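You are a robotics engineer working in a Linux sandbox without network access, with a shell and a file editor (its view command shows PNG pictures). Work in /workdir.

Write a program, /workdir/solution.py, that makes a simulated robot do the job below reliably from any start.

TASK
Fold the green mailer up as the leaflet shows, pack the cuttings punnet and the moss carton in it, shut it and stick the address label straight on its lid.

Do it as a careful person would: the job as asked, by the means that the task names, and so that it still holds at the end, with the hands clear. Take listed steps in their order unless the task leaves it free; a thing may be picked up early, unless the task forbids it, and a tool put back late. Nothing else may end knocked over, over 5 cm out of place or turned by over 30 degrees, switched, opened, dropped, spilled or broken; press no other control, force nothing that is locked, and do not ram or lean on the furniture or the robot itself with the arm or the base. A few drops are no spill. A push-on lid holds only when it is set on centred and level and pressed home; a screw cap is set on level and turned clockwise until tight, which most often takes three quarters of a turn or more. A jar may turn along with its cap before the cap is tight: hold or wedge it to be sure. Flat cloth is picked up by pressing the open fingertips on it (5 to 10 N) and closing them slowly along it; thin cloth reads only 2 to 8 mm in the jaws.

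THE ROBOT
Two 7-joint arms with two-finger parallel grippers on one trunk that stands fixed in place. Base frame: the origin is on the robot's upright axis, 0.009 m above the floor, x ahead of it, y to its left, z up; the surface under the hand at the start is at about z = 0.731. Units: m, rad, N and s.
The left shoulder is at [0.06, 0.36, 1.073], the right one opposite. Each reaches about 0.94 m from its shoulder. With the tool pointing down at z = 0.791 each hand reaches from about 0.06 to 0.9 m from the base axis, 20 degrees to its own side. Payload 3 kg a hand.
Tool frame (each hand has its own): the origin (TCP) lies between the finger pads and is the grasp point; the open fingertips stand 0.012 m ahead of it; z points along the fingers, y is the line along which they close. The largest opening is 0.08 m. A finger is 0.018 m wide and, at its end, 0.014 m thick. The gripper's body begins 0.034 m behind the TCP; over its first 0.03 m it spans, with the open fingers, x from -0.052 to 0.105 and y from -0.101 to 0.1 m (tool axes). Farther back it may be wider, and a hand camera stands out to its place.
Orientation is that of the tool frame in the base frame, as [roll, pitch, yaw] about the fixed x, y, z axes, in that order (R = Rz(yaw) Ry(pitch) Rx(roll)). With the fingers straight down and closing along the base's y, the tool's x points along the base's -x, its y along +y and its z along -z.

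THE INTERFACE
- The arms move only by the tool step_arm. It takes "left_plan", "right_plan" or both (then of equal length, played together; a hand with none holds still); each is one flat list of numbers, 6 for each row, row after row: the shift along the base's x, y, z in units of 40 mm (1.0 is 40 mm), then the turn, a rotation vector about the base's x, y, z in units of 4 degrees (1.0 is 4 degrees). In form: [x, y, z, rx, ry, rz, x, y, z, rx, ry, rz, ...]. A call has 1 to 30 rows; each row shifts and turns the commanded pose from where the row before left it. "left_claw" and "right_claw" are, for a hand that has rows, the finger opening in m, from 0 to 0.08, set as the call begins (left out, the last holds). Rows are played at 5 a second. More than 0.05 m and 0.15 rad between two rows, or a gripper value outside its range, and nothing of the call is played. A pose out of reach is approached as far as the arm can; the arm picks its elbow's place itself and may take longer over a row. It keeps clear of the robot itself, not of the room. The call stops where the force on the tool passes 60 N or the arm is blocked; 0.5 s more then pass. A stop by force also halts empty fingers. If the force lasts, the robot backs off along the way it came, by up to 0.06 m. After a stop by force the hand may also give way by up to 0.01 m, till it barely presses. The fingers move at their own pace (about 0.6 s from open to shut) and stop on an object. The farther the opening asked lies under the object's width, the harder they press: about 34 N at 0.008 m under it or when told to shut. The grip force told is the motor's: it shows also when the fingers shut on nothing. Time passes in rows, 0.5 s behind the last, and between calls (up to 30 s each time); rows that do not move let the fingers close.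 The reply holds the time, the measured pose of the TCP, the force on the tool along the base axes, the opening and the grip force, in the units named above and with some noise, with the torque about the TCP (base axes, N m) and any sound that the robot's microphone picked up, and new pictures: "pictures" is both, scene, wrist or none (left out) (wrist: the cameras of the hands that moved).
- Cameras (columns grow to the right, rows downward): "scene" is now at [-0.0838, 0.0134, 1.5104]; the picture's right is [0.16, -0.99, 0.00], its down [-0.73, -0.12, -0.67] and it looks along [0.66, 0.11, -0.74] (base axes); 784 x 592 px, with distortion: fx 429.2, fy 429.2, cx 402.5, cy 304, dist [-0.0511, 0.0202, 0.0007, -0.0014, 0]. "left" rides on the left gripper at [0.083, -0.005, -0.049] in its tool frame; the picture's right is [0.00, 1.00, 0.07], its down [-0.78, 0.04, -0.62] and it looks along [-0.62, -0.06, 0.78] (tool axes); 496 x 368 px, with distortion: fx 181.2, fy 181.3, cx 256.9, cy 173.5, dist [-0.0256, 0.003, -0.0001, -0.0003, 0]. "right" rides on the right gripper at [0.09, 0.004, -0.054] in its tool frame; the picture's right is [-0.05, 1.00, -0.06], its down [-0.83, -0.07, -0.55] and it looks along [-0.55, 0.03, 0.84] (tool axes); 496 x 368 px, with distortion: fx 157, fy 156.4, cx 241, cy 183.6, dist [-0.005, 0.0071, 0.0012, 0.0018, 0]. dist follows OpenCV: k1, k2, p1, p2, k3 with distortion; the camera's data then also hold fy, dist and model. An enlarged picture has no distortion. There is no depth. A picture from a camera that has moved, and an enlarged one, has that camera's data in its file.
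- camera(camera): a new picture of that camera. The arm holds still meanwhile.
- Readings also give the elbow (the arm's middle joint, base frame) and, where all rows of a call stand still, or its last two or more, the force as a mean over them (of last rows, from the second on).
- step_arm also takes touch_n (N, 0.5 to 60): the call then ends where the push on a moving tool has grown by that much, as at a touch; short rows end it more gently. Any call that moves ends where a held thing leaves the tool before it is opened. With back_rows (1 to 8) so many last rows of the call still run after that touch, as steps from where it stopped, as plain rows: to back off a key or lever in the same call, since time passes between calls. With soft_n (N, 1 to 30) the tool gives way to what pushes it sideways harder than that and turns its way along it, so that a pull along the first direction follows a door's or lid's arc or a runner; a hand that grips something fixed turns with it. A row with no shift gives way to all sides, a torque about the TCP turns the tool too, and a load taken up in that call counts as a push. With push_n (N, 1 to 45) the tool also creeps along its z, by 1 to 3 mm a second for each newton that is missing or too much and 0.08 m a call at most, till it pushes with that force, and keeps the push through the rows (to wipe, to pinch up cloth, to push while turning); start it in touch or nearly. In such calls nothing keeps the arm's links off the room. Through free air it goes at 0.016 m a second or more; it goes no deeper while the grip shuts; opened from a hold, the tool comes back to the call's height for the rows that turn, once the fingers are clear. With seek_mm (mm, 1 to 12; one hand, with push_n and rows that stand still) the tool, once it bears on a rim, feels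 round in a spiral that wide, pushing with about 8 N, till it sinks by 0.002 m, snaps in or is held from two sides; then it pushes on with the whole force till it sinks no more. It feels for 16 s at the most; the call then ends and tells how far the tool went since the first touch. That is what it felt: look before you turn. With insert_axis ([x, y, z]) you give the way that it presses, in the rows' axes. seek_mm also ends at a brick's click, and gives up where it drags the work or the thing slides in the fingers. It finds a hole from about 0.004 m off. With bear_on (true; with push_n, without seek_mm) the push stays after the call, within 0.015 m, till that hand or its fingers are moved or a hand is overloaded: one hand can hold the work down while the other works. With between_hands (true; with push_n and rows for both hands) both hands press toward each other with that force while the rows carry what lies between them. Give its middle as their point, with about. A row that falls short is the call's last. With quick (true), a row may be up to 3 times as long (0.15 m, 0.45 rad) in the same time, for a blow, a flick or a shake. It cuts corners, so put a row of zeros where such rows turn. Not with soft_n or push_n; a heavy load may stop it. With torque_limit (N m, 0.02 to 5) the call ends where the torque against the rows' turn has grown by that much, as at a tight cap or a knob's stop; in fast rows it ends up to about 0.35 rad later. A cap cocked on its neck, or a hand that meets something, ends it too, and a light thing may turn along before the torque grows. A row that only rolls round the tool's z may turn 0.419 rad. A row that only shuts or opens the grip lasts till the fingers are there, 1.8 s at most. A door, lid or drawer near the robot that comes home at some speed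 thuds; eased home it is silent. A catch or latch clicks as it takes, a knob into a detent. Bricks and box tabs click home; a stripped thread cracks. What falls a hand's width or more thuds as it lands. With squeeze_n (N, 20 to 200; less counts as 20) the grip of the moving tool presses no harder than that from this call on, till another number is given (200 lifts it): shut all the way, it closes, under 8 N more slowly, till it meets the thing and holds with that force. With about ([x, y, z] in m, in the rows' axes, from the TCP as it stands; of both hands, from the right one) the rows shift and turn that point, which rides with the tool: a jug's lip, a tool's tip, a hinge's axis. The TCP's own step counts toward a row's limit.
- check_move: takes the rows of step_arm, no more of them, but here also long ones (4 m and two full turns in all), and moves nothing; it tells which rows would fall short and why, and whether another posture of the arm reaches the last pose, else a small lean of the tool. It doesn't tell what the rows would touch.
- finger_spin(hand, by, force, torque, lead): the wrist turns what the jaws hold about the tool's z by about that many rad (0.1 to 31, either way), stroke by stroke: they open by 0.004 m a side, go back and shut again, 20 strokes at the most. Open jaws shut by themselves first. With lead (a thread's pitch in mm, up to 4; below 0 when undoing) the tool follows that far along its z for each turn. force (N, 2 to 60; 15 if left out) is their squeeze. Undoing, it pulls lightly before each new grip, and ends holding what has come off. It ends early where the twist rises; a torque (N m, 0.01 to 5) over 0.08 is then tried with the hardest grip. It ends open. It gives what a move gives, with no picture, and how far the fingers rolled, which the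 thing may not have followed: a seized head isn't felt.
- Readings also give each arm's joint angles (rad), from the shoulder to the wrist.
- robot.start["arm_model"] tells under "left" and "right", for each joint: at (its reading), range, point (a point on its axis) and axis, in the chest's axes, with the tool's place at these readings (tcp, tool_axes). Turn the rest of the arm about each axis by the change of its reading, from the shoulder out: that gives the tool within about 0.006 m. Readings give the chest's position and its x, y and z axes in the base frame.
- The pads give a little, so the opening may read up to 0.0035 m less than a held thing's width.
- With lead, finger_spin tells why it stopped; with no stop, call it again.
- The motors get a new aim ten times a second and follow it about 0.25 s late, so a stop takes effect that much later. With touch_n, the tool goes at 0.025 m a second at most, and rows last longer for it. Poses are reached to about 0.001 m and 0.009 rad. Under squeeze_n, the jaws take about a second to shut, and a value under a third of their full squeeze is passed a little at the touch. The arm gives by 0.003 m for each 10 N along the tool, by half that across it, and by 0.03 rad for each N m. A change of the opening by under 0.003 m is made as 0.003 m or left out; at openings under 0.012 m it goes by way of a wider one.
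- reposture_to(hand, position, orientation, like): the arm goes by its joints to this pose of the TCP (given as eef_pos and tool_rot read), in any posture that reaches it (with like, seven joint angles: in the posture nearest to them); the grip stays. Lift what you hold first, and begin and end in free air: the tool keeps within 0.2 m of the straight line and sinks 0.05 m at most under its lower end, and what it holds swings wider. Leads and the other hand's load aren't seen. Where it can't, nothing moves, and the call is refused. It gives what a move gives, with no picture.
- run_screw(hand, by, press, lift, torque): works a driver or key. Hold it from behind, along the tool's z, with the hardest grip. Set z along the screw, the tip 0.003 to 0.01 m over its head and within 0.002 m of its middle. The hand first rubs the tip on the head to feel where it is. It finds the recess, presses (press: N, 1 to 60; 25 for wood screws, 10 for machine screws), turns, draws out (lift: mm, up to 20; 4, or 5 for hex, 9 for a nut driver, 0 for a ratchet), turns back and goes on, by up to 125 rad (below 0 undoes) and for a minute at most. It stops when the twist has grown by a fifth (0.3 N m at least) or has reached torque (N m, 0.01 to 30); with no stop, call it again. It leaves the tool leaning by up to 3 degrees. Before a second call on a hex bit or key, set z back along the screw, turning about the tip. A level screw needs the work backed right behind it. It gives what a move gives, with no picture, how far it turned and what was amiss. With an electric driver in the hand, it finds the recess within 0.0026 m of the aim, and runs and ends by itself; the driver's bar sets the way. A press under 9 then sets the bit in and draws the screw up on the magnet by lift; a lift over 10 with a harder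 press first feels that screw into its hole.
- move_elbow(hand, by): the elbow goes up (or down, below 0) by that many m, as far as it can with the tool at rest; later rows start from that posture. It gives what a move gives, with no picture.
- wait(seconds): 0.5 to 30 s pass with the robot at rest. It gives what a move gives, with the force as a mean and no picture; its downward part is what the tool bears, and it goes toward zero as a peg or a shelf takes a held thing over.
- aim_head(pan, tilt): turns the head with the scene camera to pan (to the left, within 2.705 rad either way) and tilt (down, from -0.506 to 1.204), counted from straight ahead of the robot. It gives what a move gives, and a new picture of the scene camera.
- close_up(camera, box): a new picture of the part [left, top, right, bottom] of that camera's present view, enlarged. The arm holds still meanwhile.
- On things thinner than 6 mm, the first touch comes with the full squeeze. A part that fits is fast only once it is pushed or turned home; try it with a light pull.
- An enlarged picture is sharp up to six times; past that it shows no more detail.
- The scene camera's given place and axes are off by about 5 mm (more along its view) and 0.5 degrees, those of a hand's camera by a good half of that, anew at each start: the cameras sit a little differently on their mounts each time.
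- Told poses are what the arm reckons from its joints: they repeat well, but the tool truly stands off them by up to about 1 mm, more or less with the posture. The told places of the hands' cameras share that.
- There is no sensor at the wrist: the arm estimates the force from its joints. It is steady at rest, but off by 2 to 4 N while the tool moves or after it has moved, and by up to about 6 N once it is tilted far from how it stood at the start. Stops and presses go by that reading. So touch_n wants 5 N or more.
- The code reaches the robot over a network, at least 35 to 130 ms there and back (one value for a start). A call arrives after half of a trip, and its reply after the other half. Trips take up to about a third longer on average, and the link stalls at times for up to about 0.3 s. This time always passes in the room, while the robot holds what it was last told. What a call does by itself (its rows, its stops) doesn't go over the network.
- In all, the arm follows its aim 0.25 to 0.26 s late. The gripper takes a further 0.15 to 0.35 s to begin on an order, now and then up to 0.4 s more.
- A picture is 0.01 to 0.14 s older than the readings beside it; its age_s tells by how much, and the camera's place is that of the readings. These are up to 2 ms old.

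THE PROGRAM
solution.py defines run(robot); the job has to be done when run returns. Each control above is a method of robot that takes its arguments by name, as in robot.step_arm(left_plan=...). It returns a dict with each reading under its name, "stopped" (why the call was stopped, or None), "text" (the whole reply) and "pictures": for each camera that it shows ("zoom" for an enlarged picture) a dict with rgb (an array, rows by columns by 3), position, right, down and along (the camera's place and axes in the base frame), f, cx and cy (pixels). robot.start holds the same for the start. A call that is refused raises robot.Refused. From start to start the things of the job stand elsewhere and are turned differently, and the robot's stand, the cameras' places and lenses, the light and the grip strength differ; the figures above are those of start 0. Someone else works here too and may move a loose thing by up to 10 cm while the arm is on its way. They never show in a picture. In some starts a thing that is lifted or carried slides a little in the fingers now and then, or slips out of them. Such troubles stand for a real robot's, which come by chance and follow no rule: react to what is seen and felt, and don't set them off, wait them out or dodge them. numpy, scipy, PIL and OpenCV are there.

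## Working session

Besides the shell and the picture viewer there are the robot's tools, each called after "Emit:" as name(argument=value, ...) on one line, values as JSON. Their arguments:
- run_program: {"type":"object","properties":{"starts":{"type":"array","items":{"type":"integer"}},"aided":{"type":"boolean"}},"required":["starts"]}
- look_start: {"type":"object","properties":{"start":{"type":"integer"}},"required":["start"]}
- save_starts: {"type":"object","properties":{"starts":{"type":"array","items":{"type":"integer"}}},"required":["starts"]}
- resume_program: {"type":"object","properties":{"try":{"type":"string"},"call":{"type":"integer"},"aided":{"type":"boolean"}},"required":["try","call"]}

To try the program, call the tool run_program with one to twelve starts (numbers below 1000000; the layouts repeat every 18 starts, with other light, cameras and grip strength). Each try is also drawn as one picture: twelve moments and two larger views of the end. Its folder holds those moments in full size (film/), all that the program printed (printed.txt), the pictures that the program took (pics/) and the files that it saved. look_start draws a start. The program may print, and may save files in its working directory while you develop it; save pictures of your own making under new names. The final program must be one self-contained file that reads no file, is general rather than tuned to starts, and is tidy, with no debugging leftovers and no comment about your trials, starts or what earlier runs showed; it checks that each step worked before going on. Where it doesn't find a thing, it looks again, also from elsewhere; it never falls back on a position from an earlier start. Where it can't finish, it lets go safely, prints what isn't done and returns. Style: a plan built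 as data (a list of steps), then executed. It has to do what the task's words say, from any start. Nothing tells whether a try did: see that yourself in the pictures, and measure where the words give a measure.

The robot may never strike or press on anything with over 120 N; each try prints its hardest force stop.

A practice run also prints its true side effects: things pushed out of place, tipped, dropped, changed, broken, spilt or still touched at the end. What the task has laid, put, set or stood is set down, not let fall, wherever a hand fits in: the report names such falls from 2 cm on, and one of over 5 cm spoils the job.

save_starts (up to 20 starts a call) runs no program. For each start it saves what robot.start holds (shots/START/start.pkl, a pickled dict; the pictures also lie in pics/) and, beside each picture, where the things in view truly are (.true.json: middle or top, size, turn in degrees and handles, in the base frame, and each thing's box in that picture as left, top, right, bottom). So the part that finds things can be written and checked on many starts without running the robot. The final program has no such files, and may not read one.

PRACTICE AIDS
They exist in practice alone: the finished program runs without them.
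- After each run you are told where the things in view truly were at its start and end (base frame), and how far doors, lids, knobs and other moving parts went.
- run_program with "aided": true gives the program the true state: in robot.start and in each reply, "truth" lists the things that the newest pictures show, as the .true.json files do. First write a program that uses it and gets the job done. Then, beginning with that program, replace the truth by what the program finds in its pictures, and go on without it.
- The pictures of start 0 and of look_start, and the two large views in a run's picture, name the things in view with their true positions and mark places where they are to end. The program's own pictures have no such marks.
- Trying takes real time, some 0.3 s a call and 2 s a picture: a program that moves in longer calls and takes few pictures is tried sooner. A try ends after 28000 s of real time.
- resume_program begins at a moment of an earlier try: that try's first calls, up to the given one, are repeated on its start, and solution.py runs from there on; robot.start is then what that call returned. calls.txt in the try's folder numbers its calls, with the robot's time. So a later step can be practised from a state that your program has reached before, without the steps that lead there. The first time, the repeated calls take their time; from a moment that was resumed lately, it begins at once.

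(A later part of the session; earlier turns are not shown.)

View /tmp/m0.png

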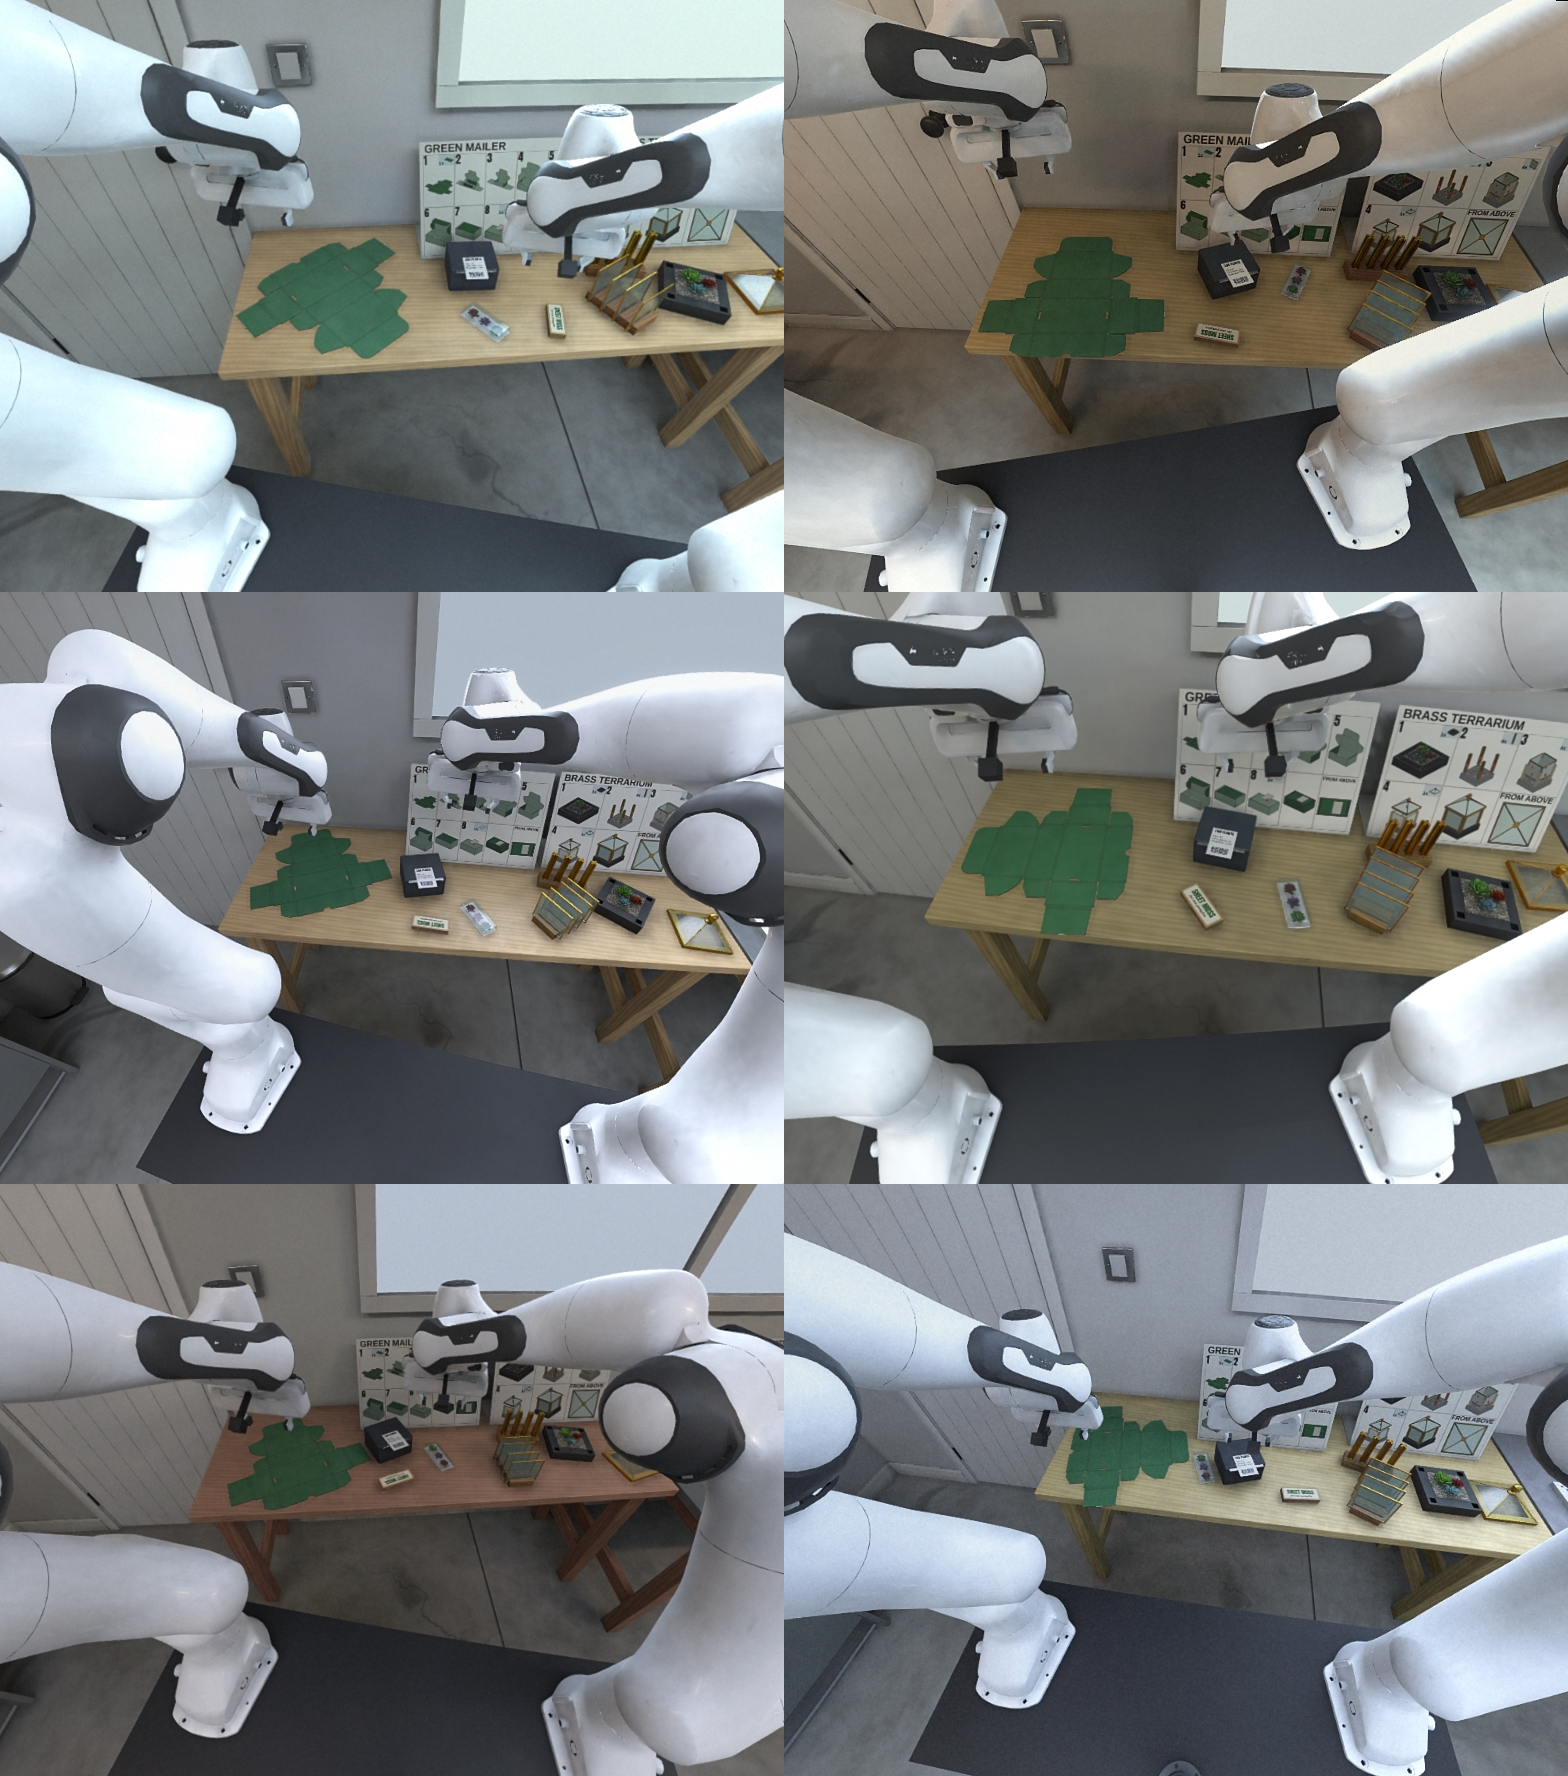

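```bash
cd /workdir && python3 -c "
import pickle
d=pickle.load(open('shots/1/start.pkl','rb'))
for k,v in d.items():
    if k!='pictures': print(k,v)
print({k:(v if k!='rgb' else v.shape) for k,v in d['pictures']['scene'].items()})
"
cat > solution.py <<'E'
import numpy as np, json
def run(robot):
    s=robot.start
    r=robot.step_arm(left_plan=[-0.3,0.5,0.2,0,0,0]*10,right_plan=[-0.5,-1.0,0.5,0,0,0]*10,pictures='both')
    print(r['text']); print(json.dumps(r.get('truth')))
    for box in ([385,120,560,270],[390,125,480,200],[470,130,560,205],[390,190,480,265],[470,190,560,265],[180,220,400,370],[180,280,290,365],[280,280,390,365],[240,225,360,310],[400,235,490,305],[400,310,470,360],[480,255,545,305]):
        r=robot.close_up(camera='scene',box=box)
        print(json.dumps(r.get('truth')))
E
```

```text
stopped None
text time_s: 0.0
left_eef_pos: [0.6017, 0.1709, 1.0671]
left_tool_rot: [-3.14, 0.002, 3.141]
left_force: [0.0, 0.0, 0.0]
left_moment: [0.0, 0.0, 0.0]
left_opening: 0.0801
left_grasp_force: 0.1
left_joint angles: [0.216, 0.08, 0.122, 1.979, -0.01, 1.079, 0.344]
left_elbow: [0.162, 0.3271, 1.3811]
right_eef_pos: [0.4453, -0.2637, 0.9707]
right_tool_rot: [-3.142, 0.0, -3.142]
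right_force: [0.0, 0.0, 0.0]
right_moment: [0.0, 0.0, 0.0]
right_opening: 0.0801
right_grasp_force: 0.1
right_joint angles: [0.133, -0.304, 0.117, 2.683, 0.051, 0.761, 0.208]
right_elbow: [0.0432, -0.353, 1.3992]
chest position: [0.0001, -0.0, 1.073]
chest axes: [[1.0, 0.0, 0.0], [0.0, 1.0, 0.0], [0.0, 0.0, 1.0]]
head pan, tilt: [-0.161, 0.929]
time_s 0.0
left_eef_pos [0.6017, 0.1709, 1.0671]
left_tool_rot [-3.14, 0.002, 3.141]
left_force [0.0, 0.0, 0.0]
left_moment [0.0, 0.0, 0.0]
left_opening 0.0801
left_grasp_force 0.1
left_joint angles [0.216, 0.08, 0.122, 1.979, -0.01, 1.079, 0.344]
left_elbow [0.162, 0.3271, 1.3811]
right_eef_pos [0.4453, -0.2637, 0.9707]
right_tool_rot [-3.142, 0.0, -3.142]
right_force [0.0, 0.0, 0.0]
right_moment [0.0, 0.0, 0.0]
right_opening 0.0801
right_grasp_force 0.1
right_joint angles [0.133, -0.304, 0.117, 2.683, 0.051, 0.761, 0.208]
right_elbow [0.0432, -0.353, 1.3992]
chest position [0.0001, -0.0, 1.073]
chest axes [[1.0, 0.0, 0.0], [0.0, 1.0, 0.0], [0.0, 0.0, 1.0]]
head pan, tilt [-0.161, 0.929]
arm_model {'left': {'at': [0.21625, 0.08063, 0.12235, 1.9799, -0.011, 1.07896, 0.34383], 'range': [[-2.86234, 2.86234], [-1.72788, 1.72788], [-2.86234, 2.86234], [0.10472, 3.03687], [-2.86234, 2.86234], [-0.57596, 3.12414], [-3.64774, 2.07694]], 'point': [[0.06, 0.36, 0.0], [0.06, 0.36, 0.0], [0.0849, 0.3545, 0.315], [0.1624, 0.3272, 0.3084], [0.5184, 0.2009, 0.2008], [0.5184, 0.2009, 0.2008], [0.6015, 0.1712, 0.094]], 'axis': [[0.0, 0.0, -1.0], [0.2145, 0.9767, 0.0], [-0.0787, 0.0173, -0.9968], [0.3317, 0.9433, -0.0098], [-0.8312, 0.2972, 0.4699], [0.3366, 0.9416, -0.0001], [-0.0025, 0.001, 1.0]], 'slides': [False, False, False, False, False, False, False], 'tcp': [0.6018, 0.171, -0.006], 'tool_axes': [[-1.0, -0.0005, -0.0025], [-0.0005, 1.0, -0.001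], [0.0025, -0.001, -1.0]]}, 'right': {'at': [0.13247, -0.30334, 0.11676, 2.68327, 0.05061, 0.76027, 0.20752], 'range': [[-2.86234, 2.86234], [-1.72788, 1.72788], [-2.86234, 2.86234], [0.10472, 3.03687], [-2.86234, 2.86234], [-0.57596, 3.12414], [-3.64774, 2.07694]], 'point': [[0.06, -0.36, 0.0], [0.06, -0.36, 0.0], [-0.0336, -0.3725, 0.3016], [0.0427, -0.3526, 0.326], [0.3592, -0.2818, 0.1046], [0.3592, -0.2818, 0.1046], [0.4453, -0.2637, -0.0024]], 'axis': [[0.0, 0.0, 1.0], [-0.1321, 0.9912, 0.0], [-0.2962, -0.0395, 0.9543], [-0.2413, 0.9698, -0.0348], [0.6744, 0.1418, -0.7246], [-0.2057, 0.9786, 0.0001], [0.0001, 0.0001, -1.0]], 'slides': [False, False, False, False, False, False, False], 'tcp': [0.4453, -0.2637, -0.1024], 'tool_axes': [[-1.0, 0.0004, -0.0001], [0.0004, 1.0, 0.0001], [0.0001, 0.0001, -1.0]]}}
{'position': array([-0.089 , -0.0121,  1.5031]), 'right': array([-0.1591, -0.9873,  0.    ]), 'down': array([-0.7905,  0.1274, -0.599 ]), 'along': array([ 0.5914, -0.0953, -0.8007]), 'f': 392.2, 'cx': 393.5, 'cy': 306.8, 'fy': 392.6, 'dist': array([-0.0526,  0.0108,  0.0007, -0.0006,  0.    ]), 'model': 'radial', 'age_s': 0.049, 'rgb': (592, 784, 3)}
```

Emit:
run_program(starts=[1], aided=true)

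```text
start 1: the program ran to its end; ended at 4 s after 13 calls; force stops 0; side effects: none; picture: runs/002_start1/film.png
truly, at the start (base frame, m): green mailer middle [0.487, 0.145, 0.736], turned -99.0 degrees; cuttings punnet middle [0.497, -0.423, 0.746], turned -39.0 degrees; green mailer inside top [0.491, 0.144, 0.738], turned -99.0 degrees; moss carton middle [0.371, -0.183, 0.743], turned 68.0 degrees; address label middle [0.491, -0.254, 0.81], turned -81.0 degrees; label feeder middle [0.536, -0.247, 0.772], turned -81.0 degrees; mailer leaflet middle [0.689, -0.357, 0.876], turned -103.0 degrees; light switch rocker middle [0.873, 0.11, 1.188], turned to 7.0 degrees (shut -7.0, open 7.0); green mailer right inner wall middle [0.457, -0.042, 0.736], turned to -0.0 degrees (shut 90.0, open 0.0); green mailer back wall middle [0.57, 0.131, 0.736], turned to -0.0 degrees (shut 90.0, open 0.0); green mailer left back ear middle [0.585, 0.238, 0.736], turned to 0.0 degrees (shut 90.0, open 0.0); green mailer lid middle [0.65, 0.118, 0.736], turned to -0.0 degrees (shut 90.0, open 0.0); green mailer left lid wing middle [0.666, 0.217, 0.736], turned to 0.0 degrees (shut 90.0, open 0.0); green mailer right wall top middle [0.463, -0.008, 0.736], turned to -0.0 degrees (shut 90.0, open 0.0); clear pane middle [0.295, -0.527, 0.793], turned -138.0 degrees; green mailer left outer wall middle [0.507, 0.263, 0.736], turned to -0.0 degrees (shut 90.0, open 0.0)
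truly, at the end (base frame, m): green mailer middle [0.487, 0.145, 0.736], turned -99.0 degrees; cuttings punnet middle [0.497, -0.423, 0.746], turned -39.0 degrees; green mailer inside top [0.491, 0.144, 0.738], turned -99.0 degrees; moss carton middle [0.371, -0.183, 0.743], turned 68.0 degrees; address label middle [0.491, -0.254, 0.81], turned -81.0 degrees; clear pane middle [0.349, -0.586, 0.793], turned -138.0 degrees; clear pane middle [0.323, -0.558, 0.793], turned -138.0 degrees; clear pane middle [0.374, -0.614, 0.793], turned -138.0 degrees; clear pane middle [0.295, -0.527, 0.793], turned -138.0 degrees; green mailer left inner wall middle [0.518, 0.331, 0.736], turned to -0.0 degrees (shut 90.0, open 0.0); green mailer left wall top middle [0.512, 0.297, 0.736], turned to -0.0 degrees (shut 90.0, open 0.0); green mailer left outer wall middle [0.507, 0.263, 0.736], turned to -0.0 degrees (shut 90.0, open 0.0); green mailer left front ear middle [0.424, 0.264, 0.736], turned to -0.0 degrees (shut 90.0, open 0.0); corner post middle [0.48, -0.692, 0.804], turned -102.0 degrees; corner post middle [0.488, -0.655, 0.804], turned -102.0 degrees; pane holder middle [0.335, -0.571, 0.747], turned -138.0 degrees
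truly, parts that move: light switch rocker turns from -7 (shut) to 7 (open) degrees: 7 at the start, 7 to 7 on the way, 7 at the end; green mailer right inner wall turns from 90 (shut) to 0 (open) degrees: -0 at the start, -0 to -0 on the way, -0 at the end; green mailer back wall turns from 90 (shut) to 0 (open) degrees: -0 at the start, -0 to -0 on the way, -0 at the end; green mailer left back ear turns from 90 (shut) to 0 (open) degrees: 0 at the start, 0 to 0 on the way, 0 at the end; green mailer lid turns from 90 (shut) to 0 (open) degrees: -0 at the start, -0 to -0 on the way, -0 at the end; green mailer left lid wing turns from 90 (shut) to 0 (open) degrees: 0 at the start, 0 to 0 on the way, 0 at the end; green mailer right wall top turns from 90 (shut) to 0 (open) degrees: -0 at the start, -0 to -0 on the way, -0 at the end; green mailer left outer wall turns from 90 (shut) to 0 (open) degrees: -0 at the start, -0 to -0 on the way, -0 at the end
[0.487, 0.145, 0.736], "size": [0.176, 0.103, 0.003], "yaw": -99.0, "tilt": 0, "foot_top_z": [0.735, 0.738]}, {"name": "cuttings punnet", "centre": [0.497, -0.423, 0.746], "size": [0.115, 0.046, 0.022], "yaw": -39.0, "tilt": 0, "foot_top_z": [0.735, 0.757]}, {"name": "green mailer inside", "top": [0.491, 0.144, 0.738], "size": [0.132, 0.076], "yaw": -99.0}, {"name": "moss carton", "centre": [0.371, -0.183, 0.743], "size": [0.102, 0.041, 0.017], "yaw": 68.0, "tilt": 0, "foot_top_z": [0.735, 0.752]}, {"name": "address label", "centre": [0.491, -0.254, 0.81], "size": [0.052, 0.076, 0.0], "yaw": -81.0, "tilt": 0, "foot_top_z": [0.809, 0.811]}, {"name": "clear pane", "centre": [0.349, -0.586, 0.793], "size": [0.112, 0.003, 0.103], "yaw": -138.0, "tilt": 2, "foot_top_z": [0.741, 0.844]}, {"name": "clear pane", "centre": [0.323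, -0.558, 0.793], "size": [0.112, 0.003, 0.103], "yaw": -138.0, "tilt": 2, "foot_top_z": [0.741, 0.844]}, {"name": "clear pane", "centre": [0.374, -0.614, 0.793], "size": [0.112, 0.003, 0.103], "yaw": -138.0, "tilt": 2, "foot_top_z": [0.741, 0.844]}, {"name": "clear pane", "centre": [0.295, -0.527, 0.793], "size": [0.112, 0.003, 0.103], "yaw": -138.0, "tilt": 2, "foot_top_z": [0.741, 0.844]}, {"name": "green mailer left inner wall", "centre": [0.518, 0.331, 0.736], "handles": [[0.522, 0.354, 0.736]], "moves": "turns", "axis": [0.99, -0.16, 0.0], "pivot": [0.513, 0.301, 0.736], "now": -0.0, "shut_open": [90.0, 0.0]}, {"name": "green mailer left wall top", "centre": [0.512, 0.297, 0.736], "moves": "turns", "axis": [0.99, -0.16, 0.0], "pivot": [0.512, 0.294, 0.736], "now": -0.0, "shut_open": [90.0, 0.0]}, {"name": "green mailer left outer wall", "centre": [0.507, 0.263, 0.736], "moves": "turns", "axis": [0.99, -0.16, 0.0], "pivot": [0.502, 0.232, 0.736], "now": -0.0, "shut_open": [90.0, 0.0]}, {"name": "green mailer left front ear", "centre": [0.424, 0.264, 0.736], "handles": [[0.431, 0.28, 0.736]], "moves": "turns", "axis": [0.99, -0.16, 0.0], "pivot": [0.418, 0.242, 0.736], "now": -0.0, "shut_open": [90.0, 0.0]}, {"name": "corner post", "centre": [0.48, -0.692, 0.804], "size": [0.017, 0.017, 0.127], "yaw": -102.0, "tilt": 0, "foot_top_z": [0.741, 0.868]}, {"name": "corner post", "centre": [0.488, -0.655, 0.804], "size": [0.017, 0.017, 0.127], "yaw": -102.0, "tilt": 0, "foot_top_z": [0.741, 0.868]}, {"name": "pane holder", "centre": [0.335, -0.571, 0.747], "size": [0.084, 0.148, 0.025], "yaw": -138.0, "tilt": 0, "foot_top_z": [0.735, 0.76]}]
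```

```bash
cd /workdir/runs/002_start1 && ls -R . && cat calls.txt && head -c 2500 printed.txt; python3 -c "
from PIL import Image
import glob
for f in sorted(glob.glob('pics/*.png')): print(f, Image.open(f).size)"
```

```text
.:
calls.txt
film
film.png
pics
printed.txt
solution.py

./film:
00_0s.png
01_0s.png
02_0s.png
03_3s.png
04_3s.png
05_3s.png
06_3s.png
07_3s.png
08_3s.png
09_4s.png
10_4s.png
11_4s.png

./pics:
000_left.json
000_left.png
000_right.json
000_right.png
000_scene.json
000_scene.png
001_left.json
001_left.png
001_right.json
001_right.png
001_scene.json
001_scene.png
002_zoom.json
002_zoom.png
003_zoom.json
003_zoom.png
004_zoom.json
004_zoom.png
005_zoom.json
005_zoom.png
006_zoom.json
006_zoom.png
007_zoom.json
007_zoom.png
008_zoom.json
008_zoom.png
009_zoom.json
009_zoom.png
010_zoom.json
010_zoom.png
011_zoom.json
011_zoom.png
012_zoom.json
012_zoom.png
013_zoom.json
013_zoom.png
1 2.7 s step_arm
2 2.9 s close_up
3 3.0 s close_up
4 3.2 s close_up
5 3.3 s close_up
6 3.4 s close_up
7 3.6 s close_up
8 3.7 s close_up
9 3.8 s close_up
10 4.0 s close_up
11 4.1 s close_up
12 4.2 s close_up
13 4.4 s close_up
time_s: 2.7
left_eef_pos: [0.481, 0.3716, 1.1468]
left_tool_rot: [-3.14, 0.003, 3.141]
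left_force: [-1.2, -1.7, -0.4]
left_moment: [0.3, -0.21, -0.18]
left_opening: 0.0801
left_grasp_force: 0.0
left_joint angles: [0.059, -0.435, -0.075, 2.321, -0.031, 1.251, 0.002]
left_elbow: [0.002, 0.3702, 1.394]
right_eef_pos: [0.2445, -0.6637, 1.1704]
right_tool_rot: [3.14, 0.002, -3.142]
right_force: [1.1, -0.2, 1.0]
right_moment: [0.07, 0.26, -0.02]
right_opening: 0.0801
right_grasp_force: 0.0
right_joint angles: [-0.305, -0.78, -0.534, 2.407, -0.367, 1.449, -0.656]
right_elbow: [-0.1168, -0.348, 1.3481]
left joints allow a turn about the tool's z of: [4.538, -2.269]
right joints allow a turn about the tool's z of: [4.189, -3.665]
chest position: [-0.0, -0.0001, 1.073]
chest axes: [[1.0, 0.0, 0.0001], [0.0, 1.0, 0.0001], [-0.0001, -0.0001, 1.0]]
head pan, tilt: [-0.161, 0.929]
[{"name": "green mailer", "centre": [0.487, 0.145, 0.736], "size": [0.176, 0.103, 0.003], "yaw": -99.0, "tilt": 0, "foot_top_z": [0.735, 0.738]}, {"name": "cuttings punnet", "centre": [0.497, -0.423, 0.746], "size": [0.115, 0.046, 0.022], "yaw": -39.0, "tilt": 0, "foot_top_z": [0.735, 0.757]}, {"name": "green mailer inside", "top": [0.491, 0.144, 0.738], "size": [0.132, 0.076], "yaw": -99.0}, {"name": "moss carton", "centre": [0.371, -0.183, 0.743], "size": [0.102, 0.041, 0.017], "yaw": 68.0, "tilt": 0, "foot_top_z": [0.735, 0.752]}, {"name": "address label", "centre": [0.491, -0.254, 0.81], "size": [0.052, 0.076, 0.0], "yaw": -81.0, "tilt": 0, "foot_top_z": [0.809, 0.811]}, {"name": "clear pane", "centre": [0.349, -0.586, 0.793], "size": [0.112, 0.003, 0.103], "yaw": -138.0, "tilt": 2, "foot_top_z": [0.741, 0.844]}, {"name": "clear pane", "centre": [0.323, -0.558, 0.793], "size": [0.112, 0.003, 0.103], "yaw": -138.0, "tilt": 2, "foot_top_z": [0.741, 0.844]}, {"name": "clear pane", "centre": [0.374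, -0.614, 0.793], "size": [0.112, 0.003, 0.103], "yaw": -138.0, "tilt": 2, "foot_top_z": [0.741, 0.844]}, {"name": "clear pane", "centre": [0.295, -0.527, 0.793], "size": [0.112, 0.003, 0.103], "yaw": -138.0, "tilt": 2, "foot_top_z": [0.741, 0.844]}, {"name": "green mailer left inner wall", "centre": [0.518, 0.331, 0.736], "handles": [[0.522, 0.354, 0.736]], "moves": "turns", "axis": [0.99, -0.16, 0.0], "pivot": [0.513, 0.301, 0.736], "now": -0.0, "shut_open": [90.0, 0.0]}, {"name": "green mailer left wall top", "centre": [0.512, 0.297, 0.736], "moves": "turns", "axis": [0.99, -0.16, 0.0], "pivot": [pics/000_left.png (496, 368)
pics/000_right.png (496, 368)
pics/000_scene.png (784, 592)
pics/001_left.png (496, 368)
pics/001_right.png (496, 368)
pics/001_scene.png (784, 592)
pics/002_zoom.png (784, 591)
pics/003_zoom.png (784, 591)
pics/004_zoom.png (784, 591)
pics/005_zoom.png (784, 591)
pics/006_zoom.png (784, 591)
pics/007_zoom.png (784, 591)
pics/008_zoom.png (784, 591)
pics/009_zoom.png (784, 591)
pics/010_zoom.png (784, 591)
pics/011_zoom.png (784, 591)
pics/012_zoom.png (784, 591)
pics/013_zoom.png (784, 591)
```

```bash
cd /workdir && cat > mont.py <<'E'
import sys
from PIL import Image
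def mont(files,out,cols=2,scale=1.0):
    ims=[Image.open(f).convert('RGB') if isinstance(f,str) else Image.fromarray(f) for f in files]
    w=max(i.size[0] for i in ims);h=max(i.size[1] for i in ims)
    rows=(len(ims)+cols-1)//cols
    W=Image.new('RGB',(w*cols,h*rows))
    for k,i in enumerate(ims): W.paste(i,(w*(k%cols),h*(k//cols)))
    if scale!=1: W=W.resize((int(W.size[0]*scale),int(W.size[1]*scale)),Image.LANCZOS)
    W.save(out)
if __name__=='__main__':
    mont(sys.argv[4:],sys.argv[1],int(sys.argv[2]),float(sys.argv[3]))
E
P=runs/002_start1/pics; python3 mont.py /tmp/a.png 2 1 $P/003_zoom.png $P/004_zoom.png $P/005_zoom.png $P/006_zoom.png;  python3 mont.py /tmp/b.png 2 1 $P/007_zoom.png $P/008_zoom.png $P/010_zoom.png $P/011_zoom.png
```

```text
(no output)
```

View /tmp/a.png

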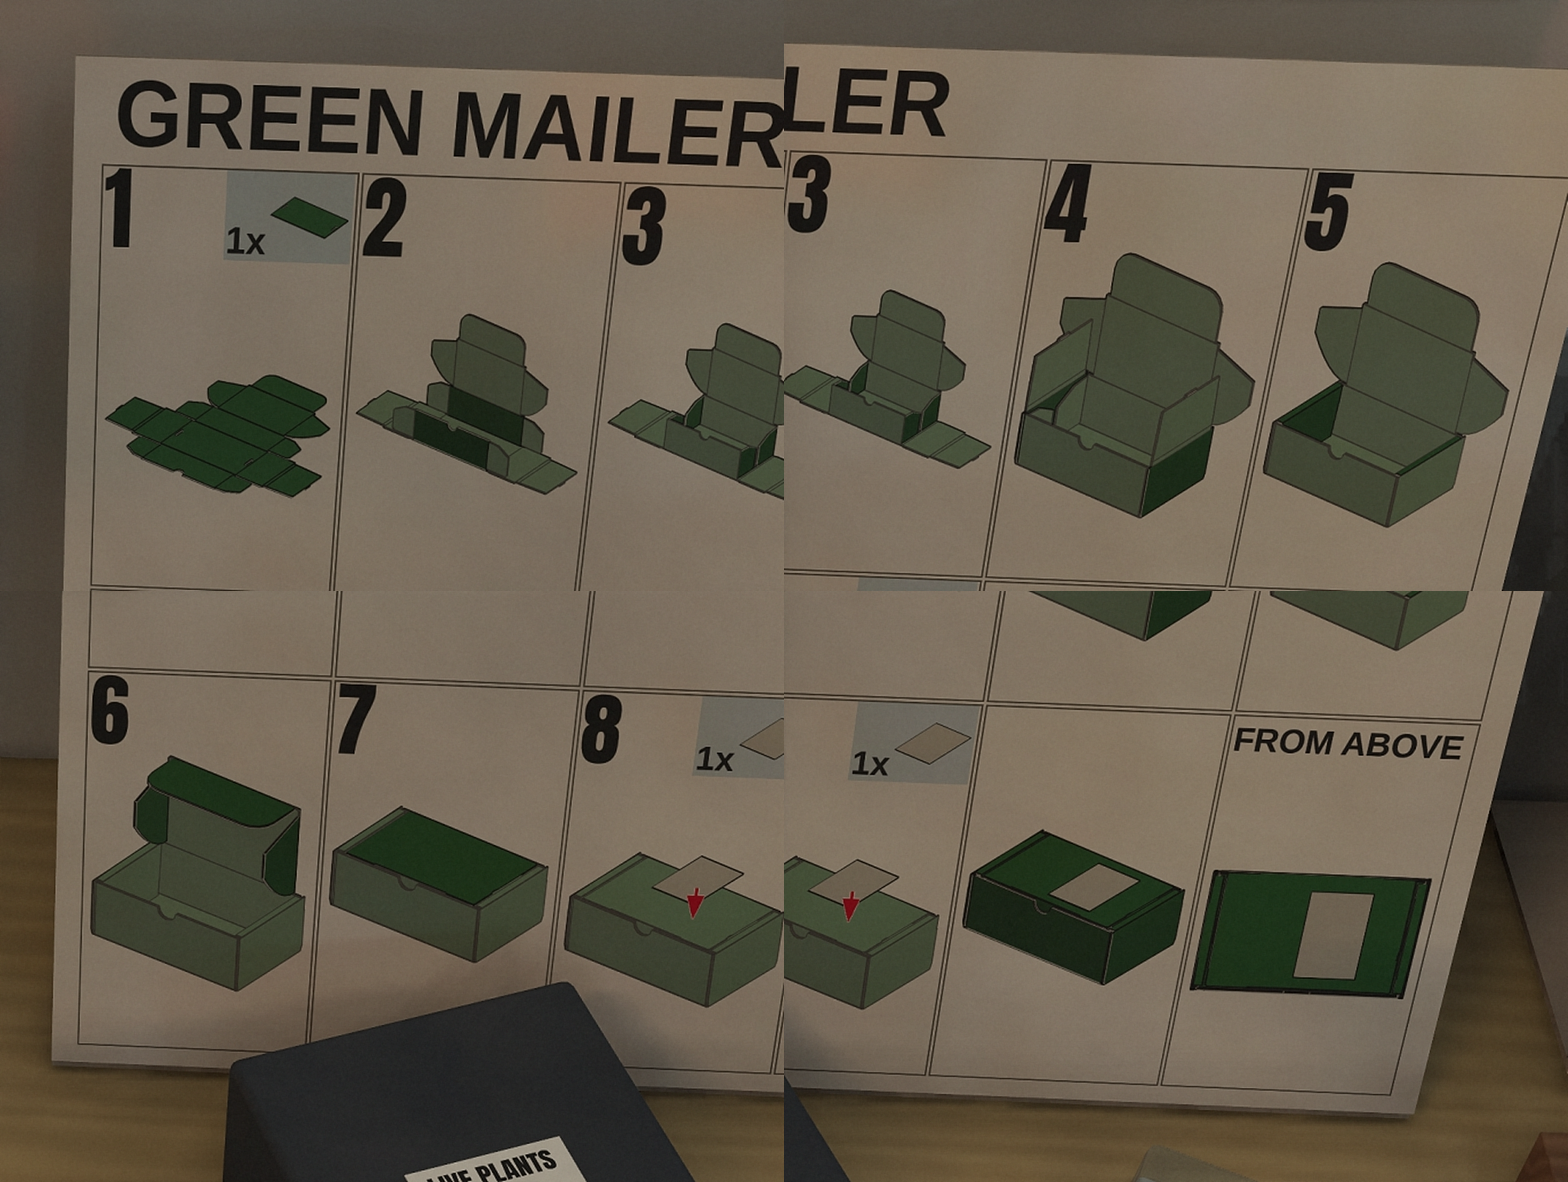

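View /tmp/b.png

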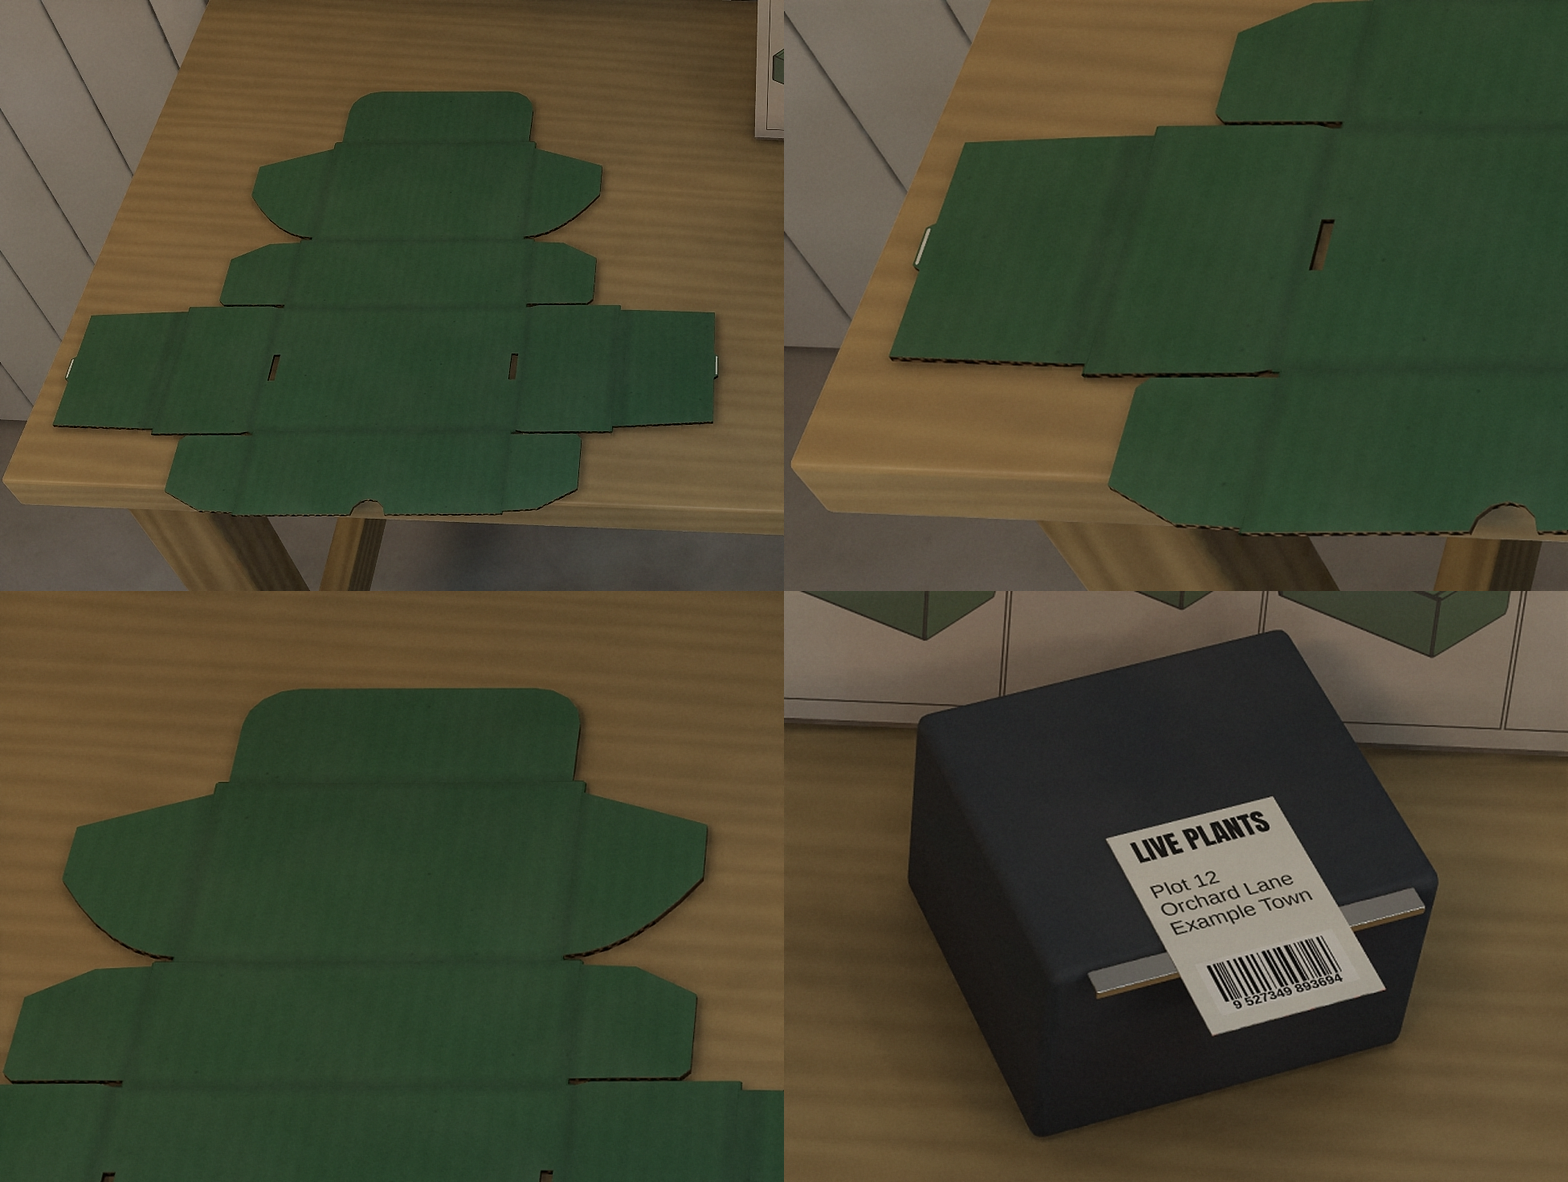

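```bash
cd /workdir && pip list 2>/dev/null | head -40; which gcc g++ clang; mkdir -p dev && cat > dev/base.py <<'E'
import json
import numpy as np
import cv2
from scipy.spatial.transform import Rotation as Rot

A = np.array
HANDS = ('left', 'right')

def unit(v):
    v = A(v, float)
    return v / np.linalg.norm(v)
def rx(d): return Rot.from_euler('x', d, degrees=True).as_matrix()
def ry(d): return Rot.from_euler('y', d, degrees=True).as_matrix()
def rz(d): return Rot.from_euler('z', d, degrees=True).as_matrix()
def rotvec(R): return Rot.from_matrix(R).as_rotvec()
def frame(z, x):
    z = unit(z); x = unit(A(x, float) - z * np.dot(x, z))
    return np.column_stack([x, np.cross(z, x), z])
DOWN = frame([0, 0, -1], [-1, 0, 0])

class Bot:
    def __init__(self, robot):
        self.robot = robot
        self.last = robot.start
        self.aim = {h: self.pose(h) for h in HANDS}
    def pose(self, h):
        return A(self.last[h + '_eef_pos']), Rot.from_euler('xyz', self.last[h + '_tool_rot']).as_matrix()
    def force(self, h): return A(self.last[h + '_force'])
    def sync(self, *hs):
        for h in hs or HANDS: self.aim[h] = self.pose(h)
    def move(self, step=0.045, turn=0.14, claw=None, show=False, **kw):
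        paths = {h: kw.pop(h) for h in HANDS if h in kw}
        n = max(len(p) for p in paths.values())
        rows = {h: [] for h in paths}; ends = {h: [] for h in paths}
        cur = dict(self.aim)
        for i in range(n):
            goal = {h: p[min(i, len(p) - 1)] for h, p in paths.items()}
            d = {h: (A(goal[h][0]) - cur[h][0], rotvec(goal[h][1] @ cur[h][1].T)) for h in paths}
            k = int(np.ceil(max(max(np.linalg.norm(a) / step, np.linalg.norm(b) / turn, 1e-6) for a, b in d.values())))
            for h in paths:
                for j in range(1, k + 1):
                    rows[h].append(np.r_[d[h][0] / k / 0.04, np.degrees(d[h][1]) / k / 4])
                    ends[h].append((cur[h][0] + d[h][0] * j / k, Rot.from_rotvec(d[h][1] * j / k).as_matrix() @ cur[h][1]))
                cur[h] = ends[h][-1]
        total = len(next(iter(rows.values())))
        for a in range(0, total, 30):
            args = {h + '_plan': [float(v) for v in np.ravel(rows[h][a:a + 30])] for h in paths}
            for h, c in (claw or {}).items(): args[h + '_claw'] = c
            k2 = dict(kw)
            if a + 30 < total: k2.pop('pictures', None)
            self.last = self.robot.step_arm(**args, **k2)
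            if self.last['stopped']:
                print('  stopped:', self.last['stopped'])
                self.sync(*paths)
                break
            for h in paths: self.aim[h] = ends[h][min(a + 30, total) - 1]
        if show: self.show(*paths)
        return self.last
    def show(self, *hs):
        for h in hs or HANDS:
            p, R = self.pose(h)
            print('  t=%.1f' % self.last['time_s'], h, p.round(4), 'err', ((p - self.aim[h][0]) * 1000).round(1), np.degrees(rotvec(R @ self.aim[h][1].T)).round(1), 'F', self.force(h), 'open', self.last[h + '_opening'], self.last[h + '_grasp_force'])
        extra = [l for l in self.last['text'].split('\n') if not l.startswith(('time_s', 'left_', 'right_', 'chest', 'head', 'left joints', 'right joints'))]
        if extra: print('  TEXT', extra)
    def truth(self, cam='scene', say=True):
        r = self.robot.camera(camera=cam)
        self.pic = r['pictures'][cam]
        T = {t['name'].replace('green mailer ', ''): t for t in r.get('truth', [])}
        if say:
            m = T.get('green mailer')
            print('  TRUTH t=%.1f' % r['time_s'], m and (m['centre'], m['yaw'], m['tilt']), {k: t['now'] for k, t in T.items() if 'now' in t and 'switch' not in k})
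        return T
    def zoom(self, p, size, cam='scene'):
        pic = self.robot.start['pictures'][cam] if not hasattr(self, 'pic') else self.pic
        u, v = project(pic, A([p]))[0]
        w = size * pic['f'] / np.dot(A(p) - pic['position'], pic['along']) / 2
        return self.robot.close_up(camera=cam, box=[int(u - w), int(v - w * .75), int(u + w), int(v + w * .75)])['pictures']['zoom']

def project(pic, P):
    d = A(P, float) - pic['position']
    z = d @ pic['along']
    x, y = d @ pic['right'] / z, d @ pic['down'] / z
    if pic.get('dist') is not None:
        k1, k2, p1, p2, k3 = pic['dist']
        r = x * x + y * y
        s = 1 + r * (k1 + r * (k2 + r * k3))
        x, y = x * s + 2 * p1 * x * y + p2 * (r + 2 * x * x), y * s + p1 * (r + 2 * y * y) + 2 * p2 * x * y
    return np.stack([pic['f'] * x + pic['cx'], pic.get('fy', pic['f']) * y + pic['cy']], -1)
E
cat > dev/e1.py <<'E'
def run(robot):
    b=Bot(robot)
    b.move(right=[([0.3,-0.6,1.1],DOWN)],left=[([0.4,0.15,1.05],DOWN)],show=True)
    b.truth()
    cam=b.pic['position']
    p=A([0.40,0.10,1.05])
    v=unit(p-cam)
    side=unit(np.cross(v,[0,0,1]))
    up=np.cross(side,v)
    # tool z across the view
    for x,c in ((-v,0.08),(-v,0.0),(up,0.0),(v,0.04)):
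        R=frame(side,x)
        b.move(left=[(p,R)],claw={'left':c},show=True)
        b.last=robot.wait(seconds=1)
        print(b.pose('left'),b.last['left_joint angles'])
        b.zoom(p-side*0.08,0.36); b.zoom(p-side*0.01,0.16)
    print(b.last['text'])
    print(robot.check_move(right_plan=[10,25,-8,0,0,0])['text'])
    print({k:v for k,v in robot.check_move(right_plan=[2,5,-1,0,0,0]).items() if k!='text'})
E
cat dev/base.py dev/e1.py > solution.py; python3 - <<'E'
import json
for l in open('/workdir/runs/002_start1/printed.txt'):
    if l.startswith('[{'): print([t['name'].replace('green mailer ','') for t in json.loads(l)])
E
```

```text
['green mailer', 'cuttings punnet', 'inside', 'moss carton', 'address label', 'clear pane', 'clear pane', 'clear pane', 'clear pane', 'left inner wall', 'left wall top', 'left outer wall', 'left front ear', 'corner post', 'corner post', 'pane holder']
['green mailer', 'cuttings punnet', 'inside', 'moss carton', 'address label', 'clear pane', 'clear pane', 'clear pane', 'clear pane', 'left inner wall', 'left wall top', 'left outer wall', 'left front ear', 'corner post', 'corner post', 'pane holder']
['green mailer', 'cuttings punnet', 'inside', 'moss carton', 'address label', 'clear pane', 'clear pane', 'clear pane', 'clear pane', 'left inner wall', 'left wall top', 'left outer wall', 'left front ear', 'corner post', 'corner post', 'pane holder']
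['green mailer', 'cuttings punnet', 'inside', 'moss carton', 'address label', 'clear pane', 'clear pane', 'clear pane', 'clear pane', 'left inner wall', 'left wall top', 'left outer wall', 'left front ear', 'corner post', 'corner post', 'pane holder']
['green mailer', 'cuttings punnet', 'inside', 'moss carton', 'address label', 'clear pane', 'clear pane', 'clear pane', 'clear pane', 'left inner wall', 'left wall top', 'left outer wall', 'left front ear', 'corner post', 'corner post', 'pane holder']
['green mailer', 'cuttings punnet', 'inside', 'moss carton', 'address label', 'clear pane', 'clear pane', 'clear pane', 'clear pane', 'left inner wall', 'left wall top', 'left outer wall', 'left front ear', 'corner post', 'corner post', 'pane holder']
['green mailer', 'cuttings punnet', 'inside', 'moss carton', 'address label', 'clear pane', 'clear pane', 'clear pane', 'clear pane', 'left inner wall', 'left wall top', 'left outer wall', 'left front ear', 'corner post', 'corner post', 'pane holder']
['green mailer', 'cuttings punnet', 'inside', 'moss carton', 'address label', 'clear pane', 'clear pane', 'clear pane', 'clear pane', 'left inner wall', 'left wall top', 'left outer wall', 'left front ear', 'corner post', 'corner post', 'pane holder']
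['green mailer', 'cuttings punnet', 'inside', 'moss carton', 'address label', 'clear pane', 'clear pane', 'clear pane', 'clear pane', 'left inner wall', 'left wall top', 'left outer wall', 'left front ear', 'corner post', 'corner post', 'pane holder']
['green mailer', 'cuttings punnet', 'inside', 'moss carton', 'address label', 'clear pane', 'clear pane', 'clear pane', 'clear pane', 'left inner wall', 'left wall top', 'left outer wall', 'left front ear', 'corner post', 'corner post', 'pane holder']
['green mailer', 'cuttings punnet', 'inside', 'moss carton', 'address label', 'clear pane', 'clear pane', 'clear pane', 'clear pane', 'left inner wall', 'left wall top', 'left outer wall', 'left front ear', 'corner post', 'corner post', 'pane holder']
['green mailer', 'cuttings punnet', 'inside', 'moss carton', 'address label', 'clear pane', 'clear pane', 'clear pane', 'clear pane', 'left inner wall', 'left wall top', 'left outer wall', 'left front ear', 'corner post', 'corner post', 'pane holder']
['green mailer', 'cuttings punnet', 'inside', 'moss carton', 'address label', 'clear pane', 'clear pane', 'clear pane', 'clear pane', 'left inner wall', 'left wall top', 'left outer wall', 'left front ear', 'corner post', 'corner post', 'pane holder']which: no gcc in (/usr/local/sbin:/usr/local/bin:/usr/sbin:/usr/bin:/sbin:/bin)
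which: no g++ in (/usr/local/sbin:/usr/local/bin:/usr/sbin:/usr/bin:/sbin:/bin)
which: no clang in (/usr/local/sbin:/usr/local/bin:/usr/sbin:/usr/bin:/sbin:/bin)
```

Emit:
run_program(starts=[1], aided=true)

```text
start 1: the program crashed; ended at 3 s after 2 calls; force stops 0; side effects: none; picture: runs/003_start1/film.png
truly, at the start (base frame, m): green mailer middle [0.487, 0.145, 0.736], turned -99.0 degrees; cuttings punnet middle [0.497, -0.423, 0.746], turned -39.0 degrees; green mailer inside top [0.491, 0.144, 0.738], turned -99.0 degrees; moss carton middle [0.371, -0.183, 0.743], turned 68.0 degrees; address label middle [0.491, -0.254, 0.81], turned -81.0 degrees; label feeder middle [0.536, -0.247, 0.772], turned -81.0 degrees; mailer leaflet middle [0.689, -0.357, 0.876], turned -103.0 degrees; light switch rocker middle [0.873, 0.11, 1.188], turned to 7.0 degrees (shut -7.0, open 7.0); green mailer right inner wall middle [0.457, -0.042, 0.736], turned to -0.0 degrees (shut 90.0, open 0.0); green mailer back wall middle [0.57, 0.131, 0.736], turned to -0.0 degrees (shut 90.0, open 0.0); green mailer left back ear middle [0.585, 0.238, 0.736], turned to 0.0 degrees (shut 90.0, open 0.0); green mailer lid middle [0.65, 0.118, 0.736], turned to -0.0 degrees (shut 90.0, open 0.0); green mailer left lid wing middle [0.666, 0.217, 0.736], turned to 0.0 degrees (shut 90.0, open 0.0); green mailer right wall top middle [0.463, -0.008, 0.736], turned to -0.0 degrees (shut 90.0, open 0.0); clear pane middle [0.295, -0.527, 0.793], turned -138.0 degrees; green mailer left outer wall middle [0.507, 0.263, 0.736], turned to -0.0 degrees (shut 90.0, open 0.0)
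truly, at the end (base frame, m): green mailer middle [0.487, 0.145, 0.736], turned -99.0 degrees; cuttings punnet middle [0.497, -0.423, 0.746], turned -39.0 degrees; green mailer inside top [0.491, 0.144, 0.738], turned -99.0 degrees; moss carton middle [0.371, -0.183, 0.743], turned 68.0 degrees; address label middle [0.491, -0.254, 0.81], turned -81.0 degrees; clear pane middle [0.323, -0.558, 0.793], turned -138.0 degrees; clear pane middle [0.349, -0.586, 0.793], turned -138.0 degrees; green mailer front wall middle [0.406, 0.158, 0.736], turned to -0.0 degrees (shut 90.0, open 0.0); clear pane middle [0.295, -0.527, 0.793], turned -138.0 degrees; clear pane middle [0.374, -0.614, 0.793], turned -138.0 degrees; green mailer right front ear middle [0.39, 0.052, 0.736], turned to -0.0 degrees (shut 90.0, open 0.0); green mailer left front ear middle [0.424, 0.264, 0.736], turned to -0.0 degrees (shut 90.0, open 0.0); green mailer right outer wall middle [0.468, 0.026, 0.736], turned to -0.0 degrees (shut 90.0, open 0.0); green mailer left outer wall middle [0.507, 0.263, 0.736], turned to -0.0 degrees (shut 90.0, open 0.0); pane holder middle [0.335, -0.571, 0.747], turned -138.0 degrees; green mailer right wall top middle [0.463, -0.008, 0.736], turned to -0.0 degrees (shut 90.0, open 0.0)
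truly, parts that move: light switch rocker turns from -7 (shut) to 7 (open) degrees: 7 at the start, 7 to 7 on the way, 7 at the end; green mailer right inner wall turns from 90 (shut) to 0 (open) degrees: -0 at the start, -0 to -0 on the way, -0 at the end; green mailer back wall turns from 90 (shut) to 0 (open) degrees: -0 at the start, -0 to -0 on the way, -0 at the end; green mailer left back ear turns from 90 (shut) to 0 (open) degrees: 0 at the start, 0 to 0 on the way, 0 at the end; green mailer lid turns from 90 (shut) to 0 (open) degrees: -0 at the start, -0 to -0 on the way, -0 at the end; green mailer left lid wing turns from 90 (shut) to 0 (open) degrees: 0 at the start, 0 to 0 on the way, 0 at the end; green mailer right wall top turns from 90 (shut) to 0 (open) degrees: -0 at the start, -0 to -0 on the way, -0 at the end; green mailer left outer wall turns from 90 (shut) to 0 (open) degrees: -0 at the start, -0 to -0 on the way, -0 at the end
  t=2.4 left [0.4001 0.1507 1.0496] err [ 0.1  0.7 -0.4] [-0.1 -0.2  0.1] F [ 1.  -1.3 -0.7] open 0.0801 0.0
  t=2.4 right [ 0.2998 -0.6005  1.1003] err [-0.2 -0.5  0.3] [ 0.3 -0.2 -0. ] F [1.1 0.4 1.2] open 0.0801 0.1
Traceback (most recent call last):
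  File "solution.py", line 92, in run
    b.truth()
    ~~~~~~~^^
  File "solution.py", line 71, in truth
    print('  TRUTH t=%.1f' % r['time_s'], m and (m['centre'], m['yaw'], m['tilt']), {k: t['now'] for k, t in T.items() if 'now' in t and 'switch' not in k})
                             ~^^^^^^^^^^
KeyError: 'time_s'
```

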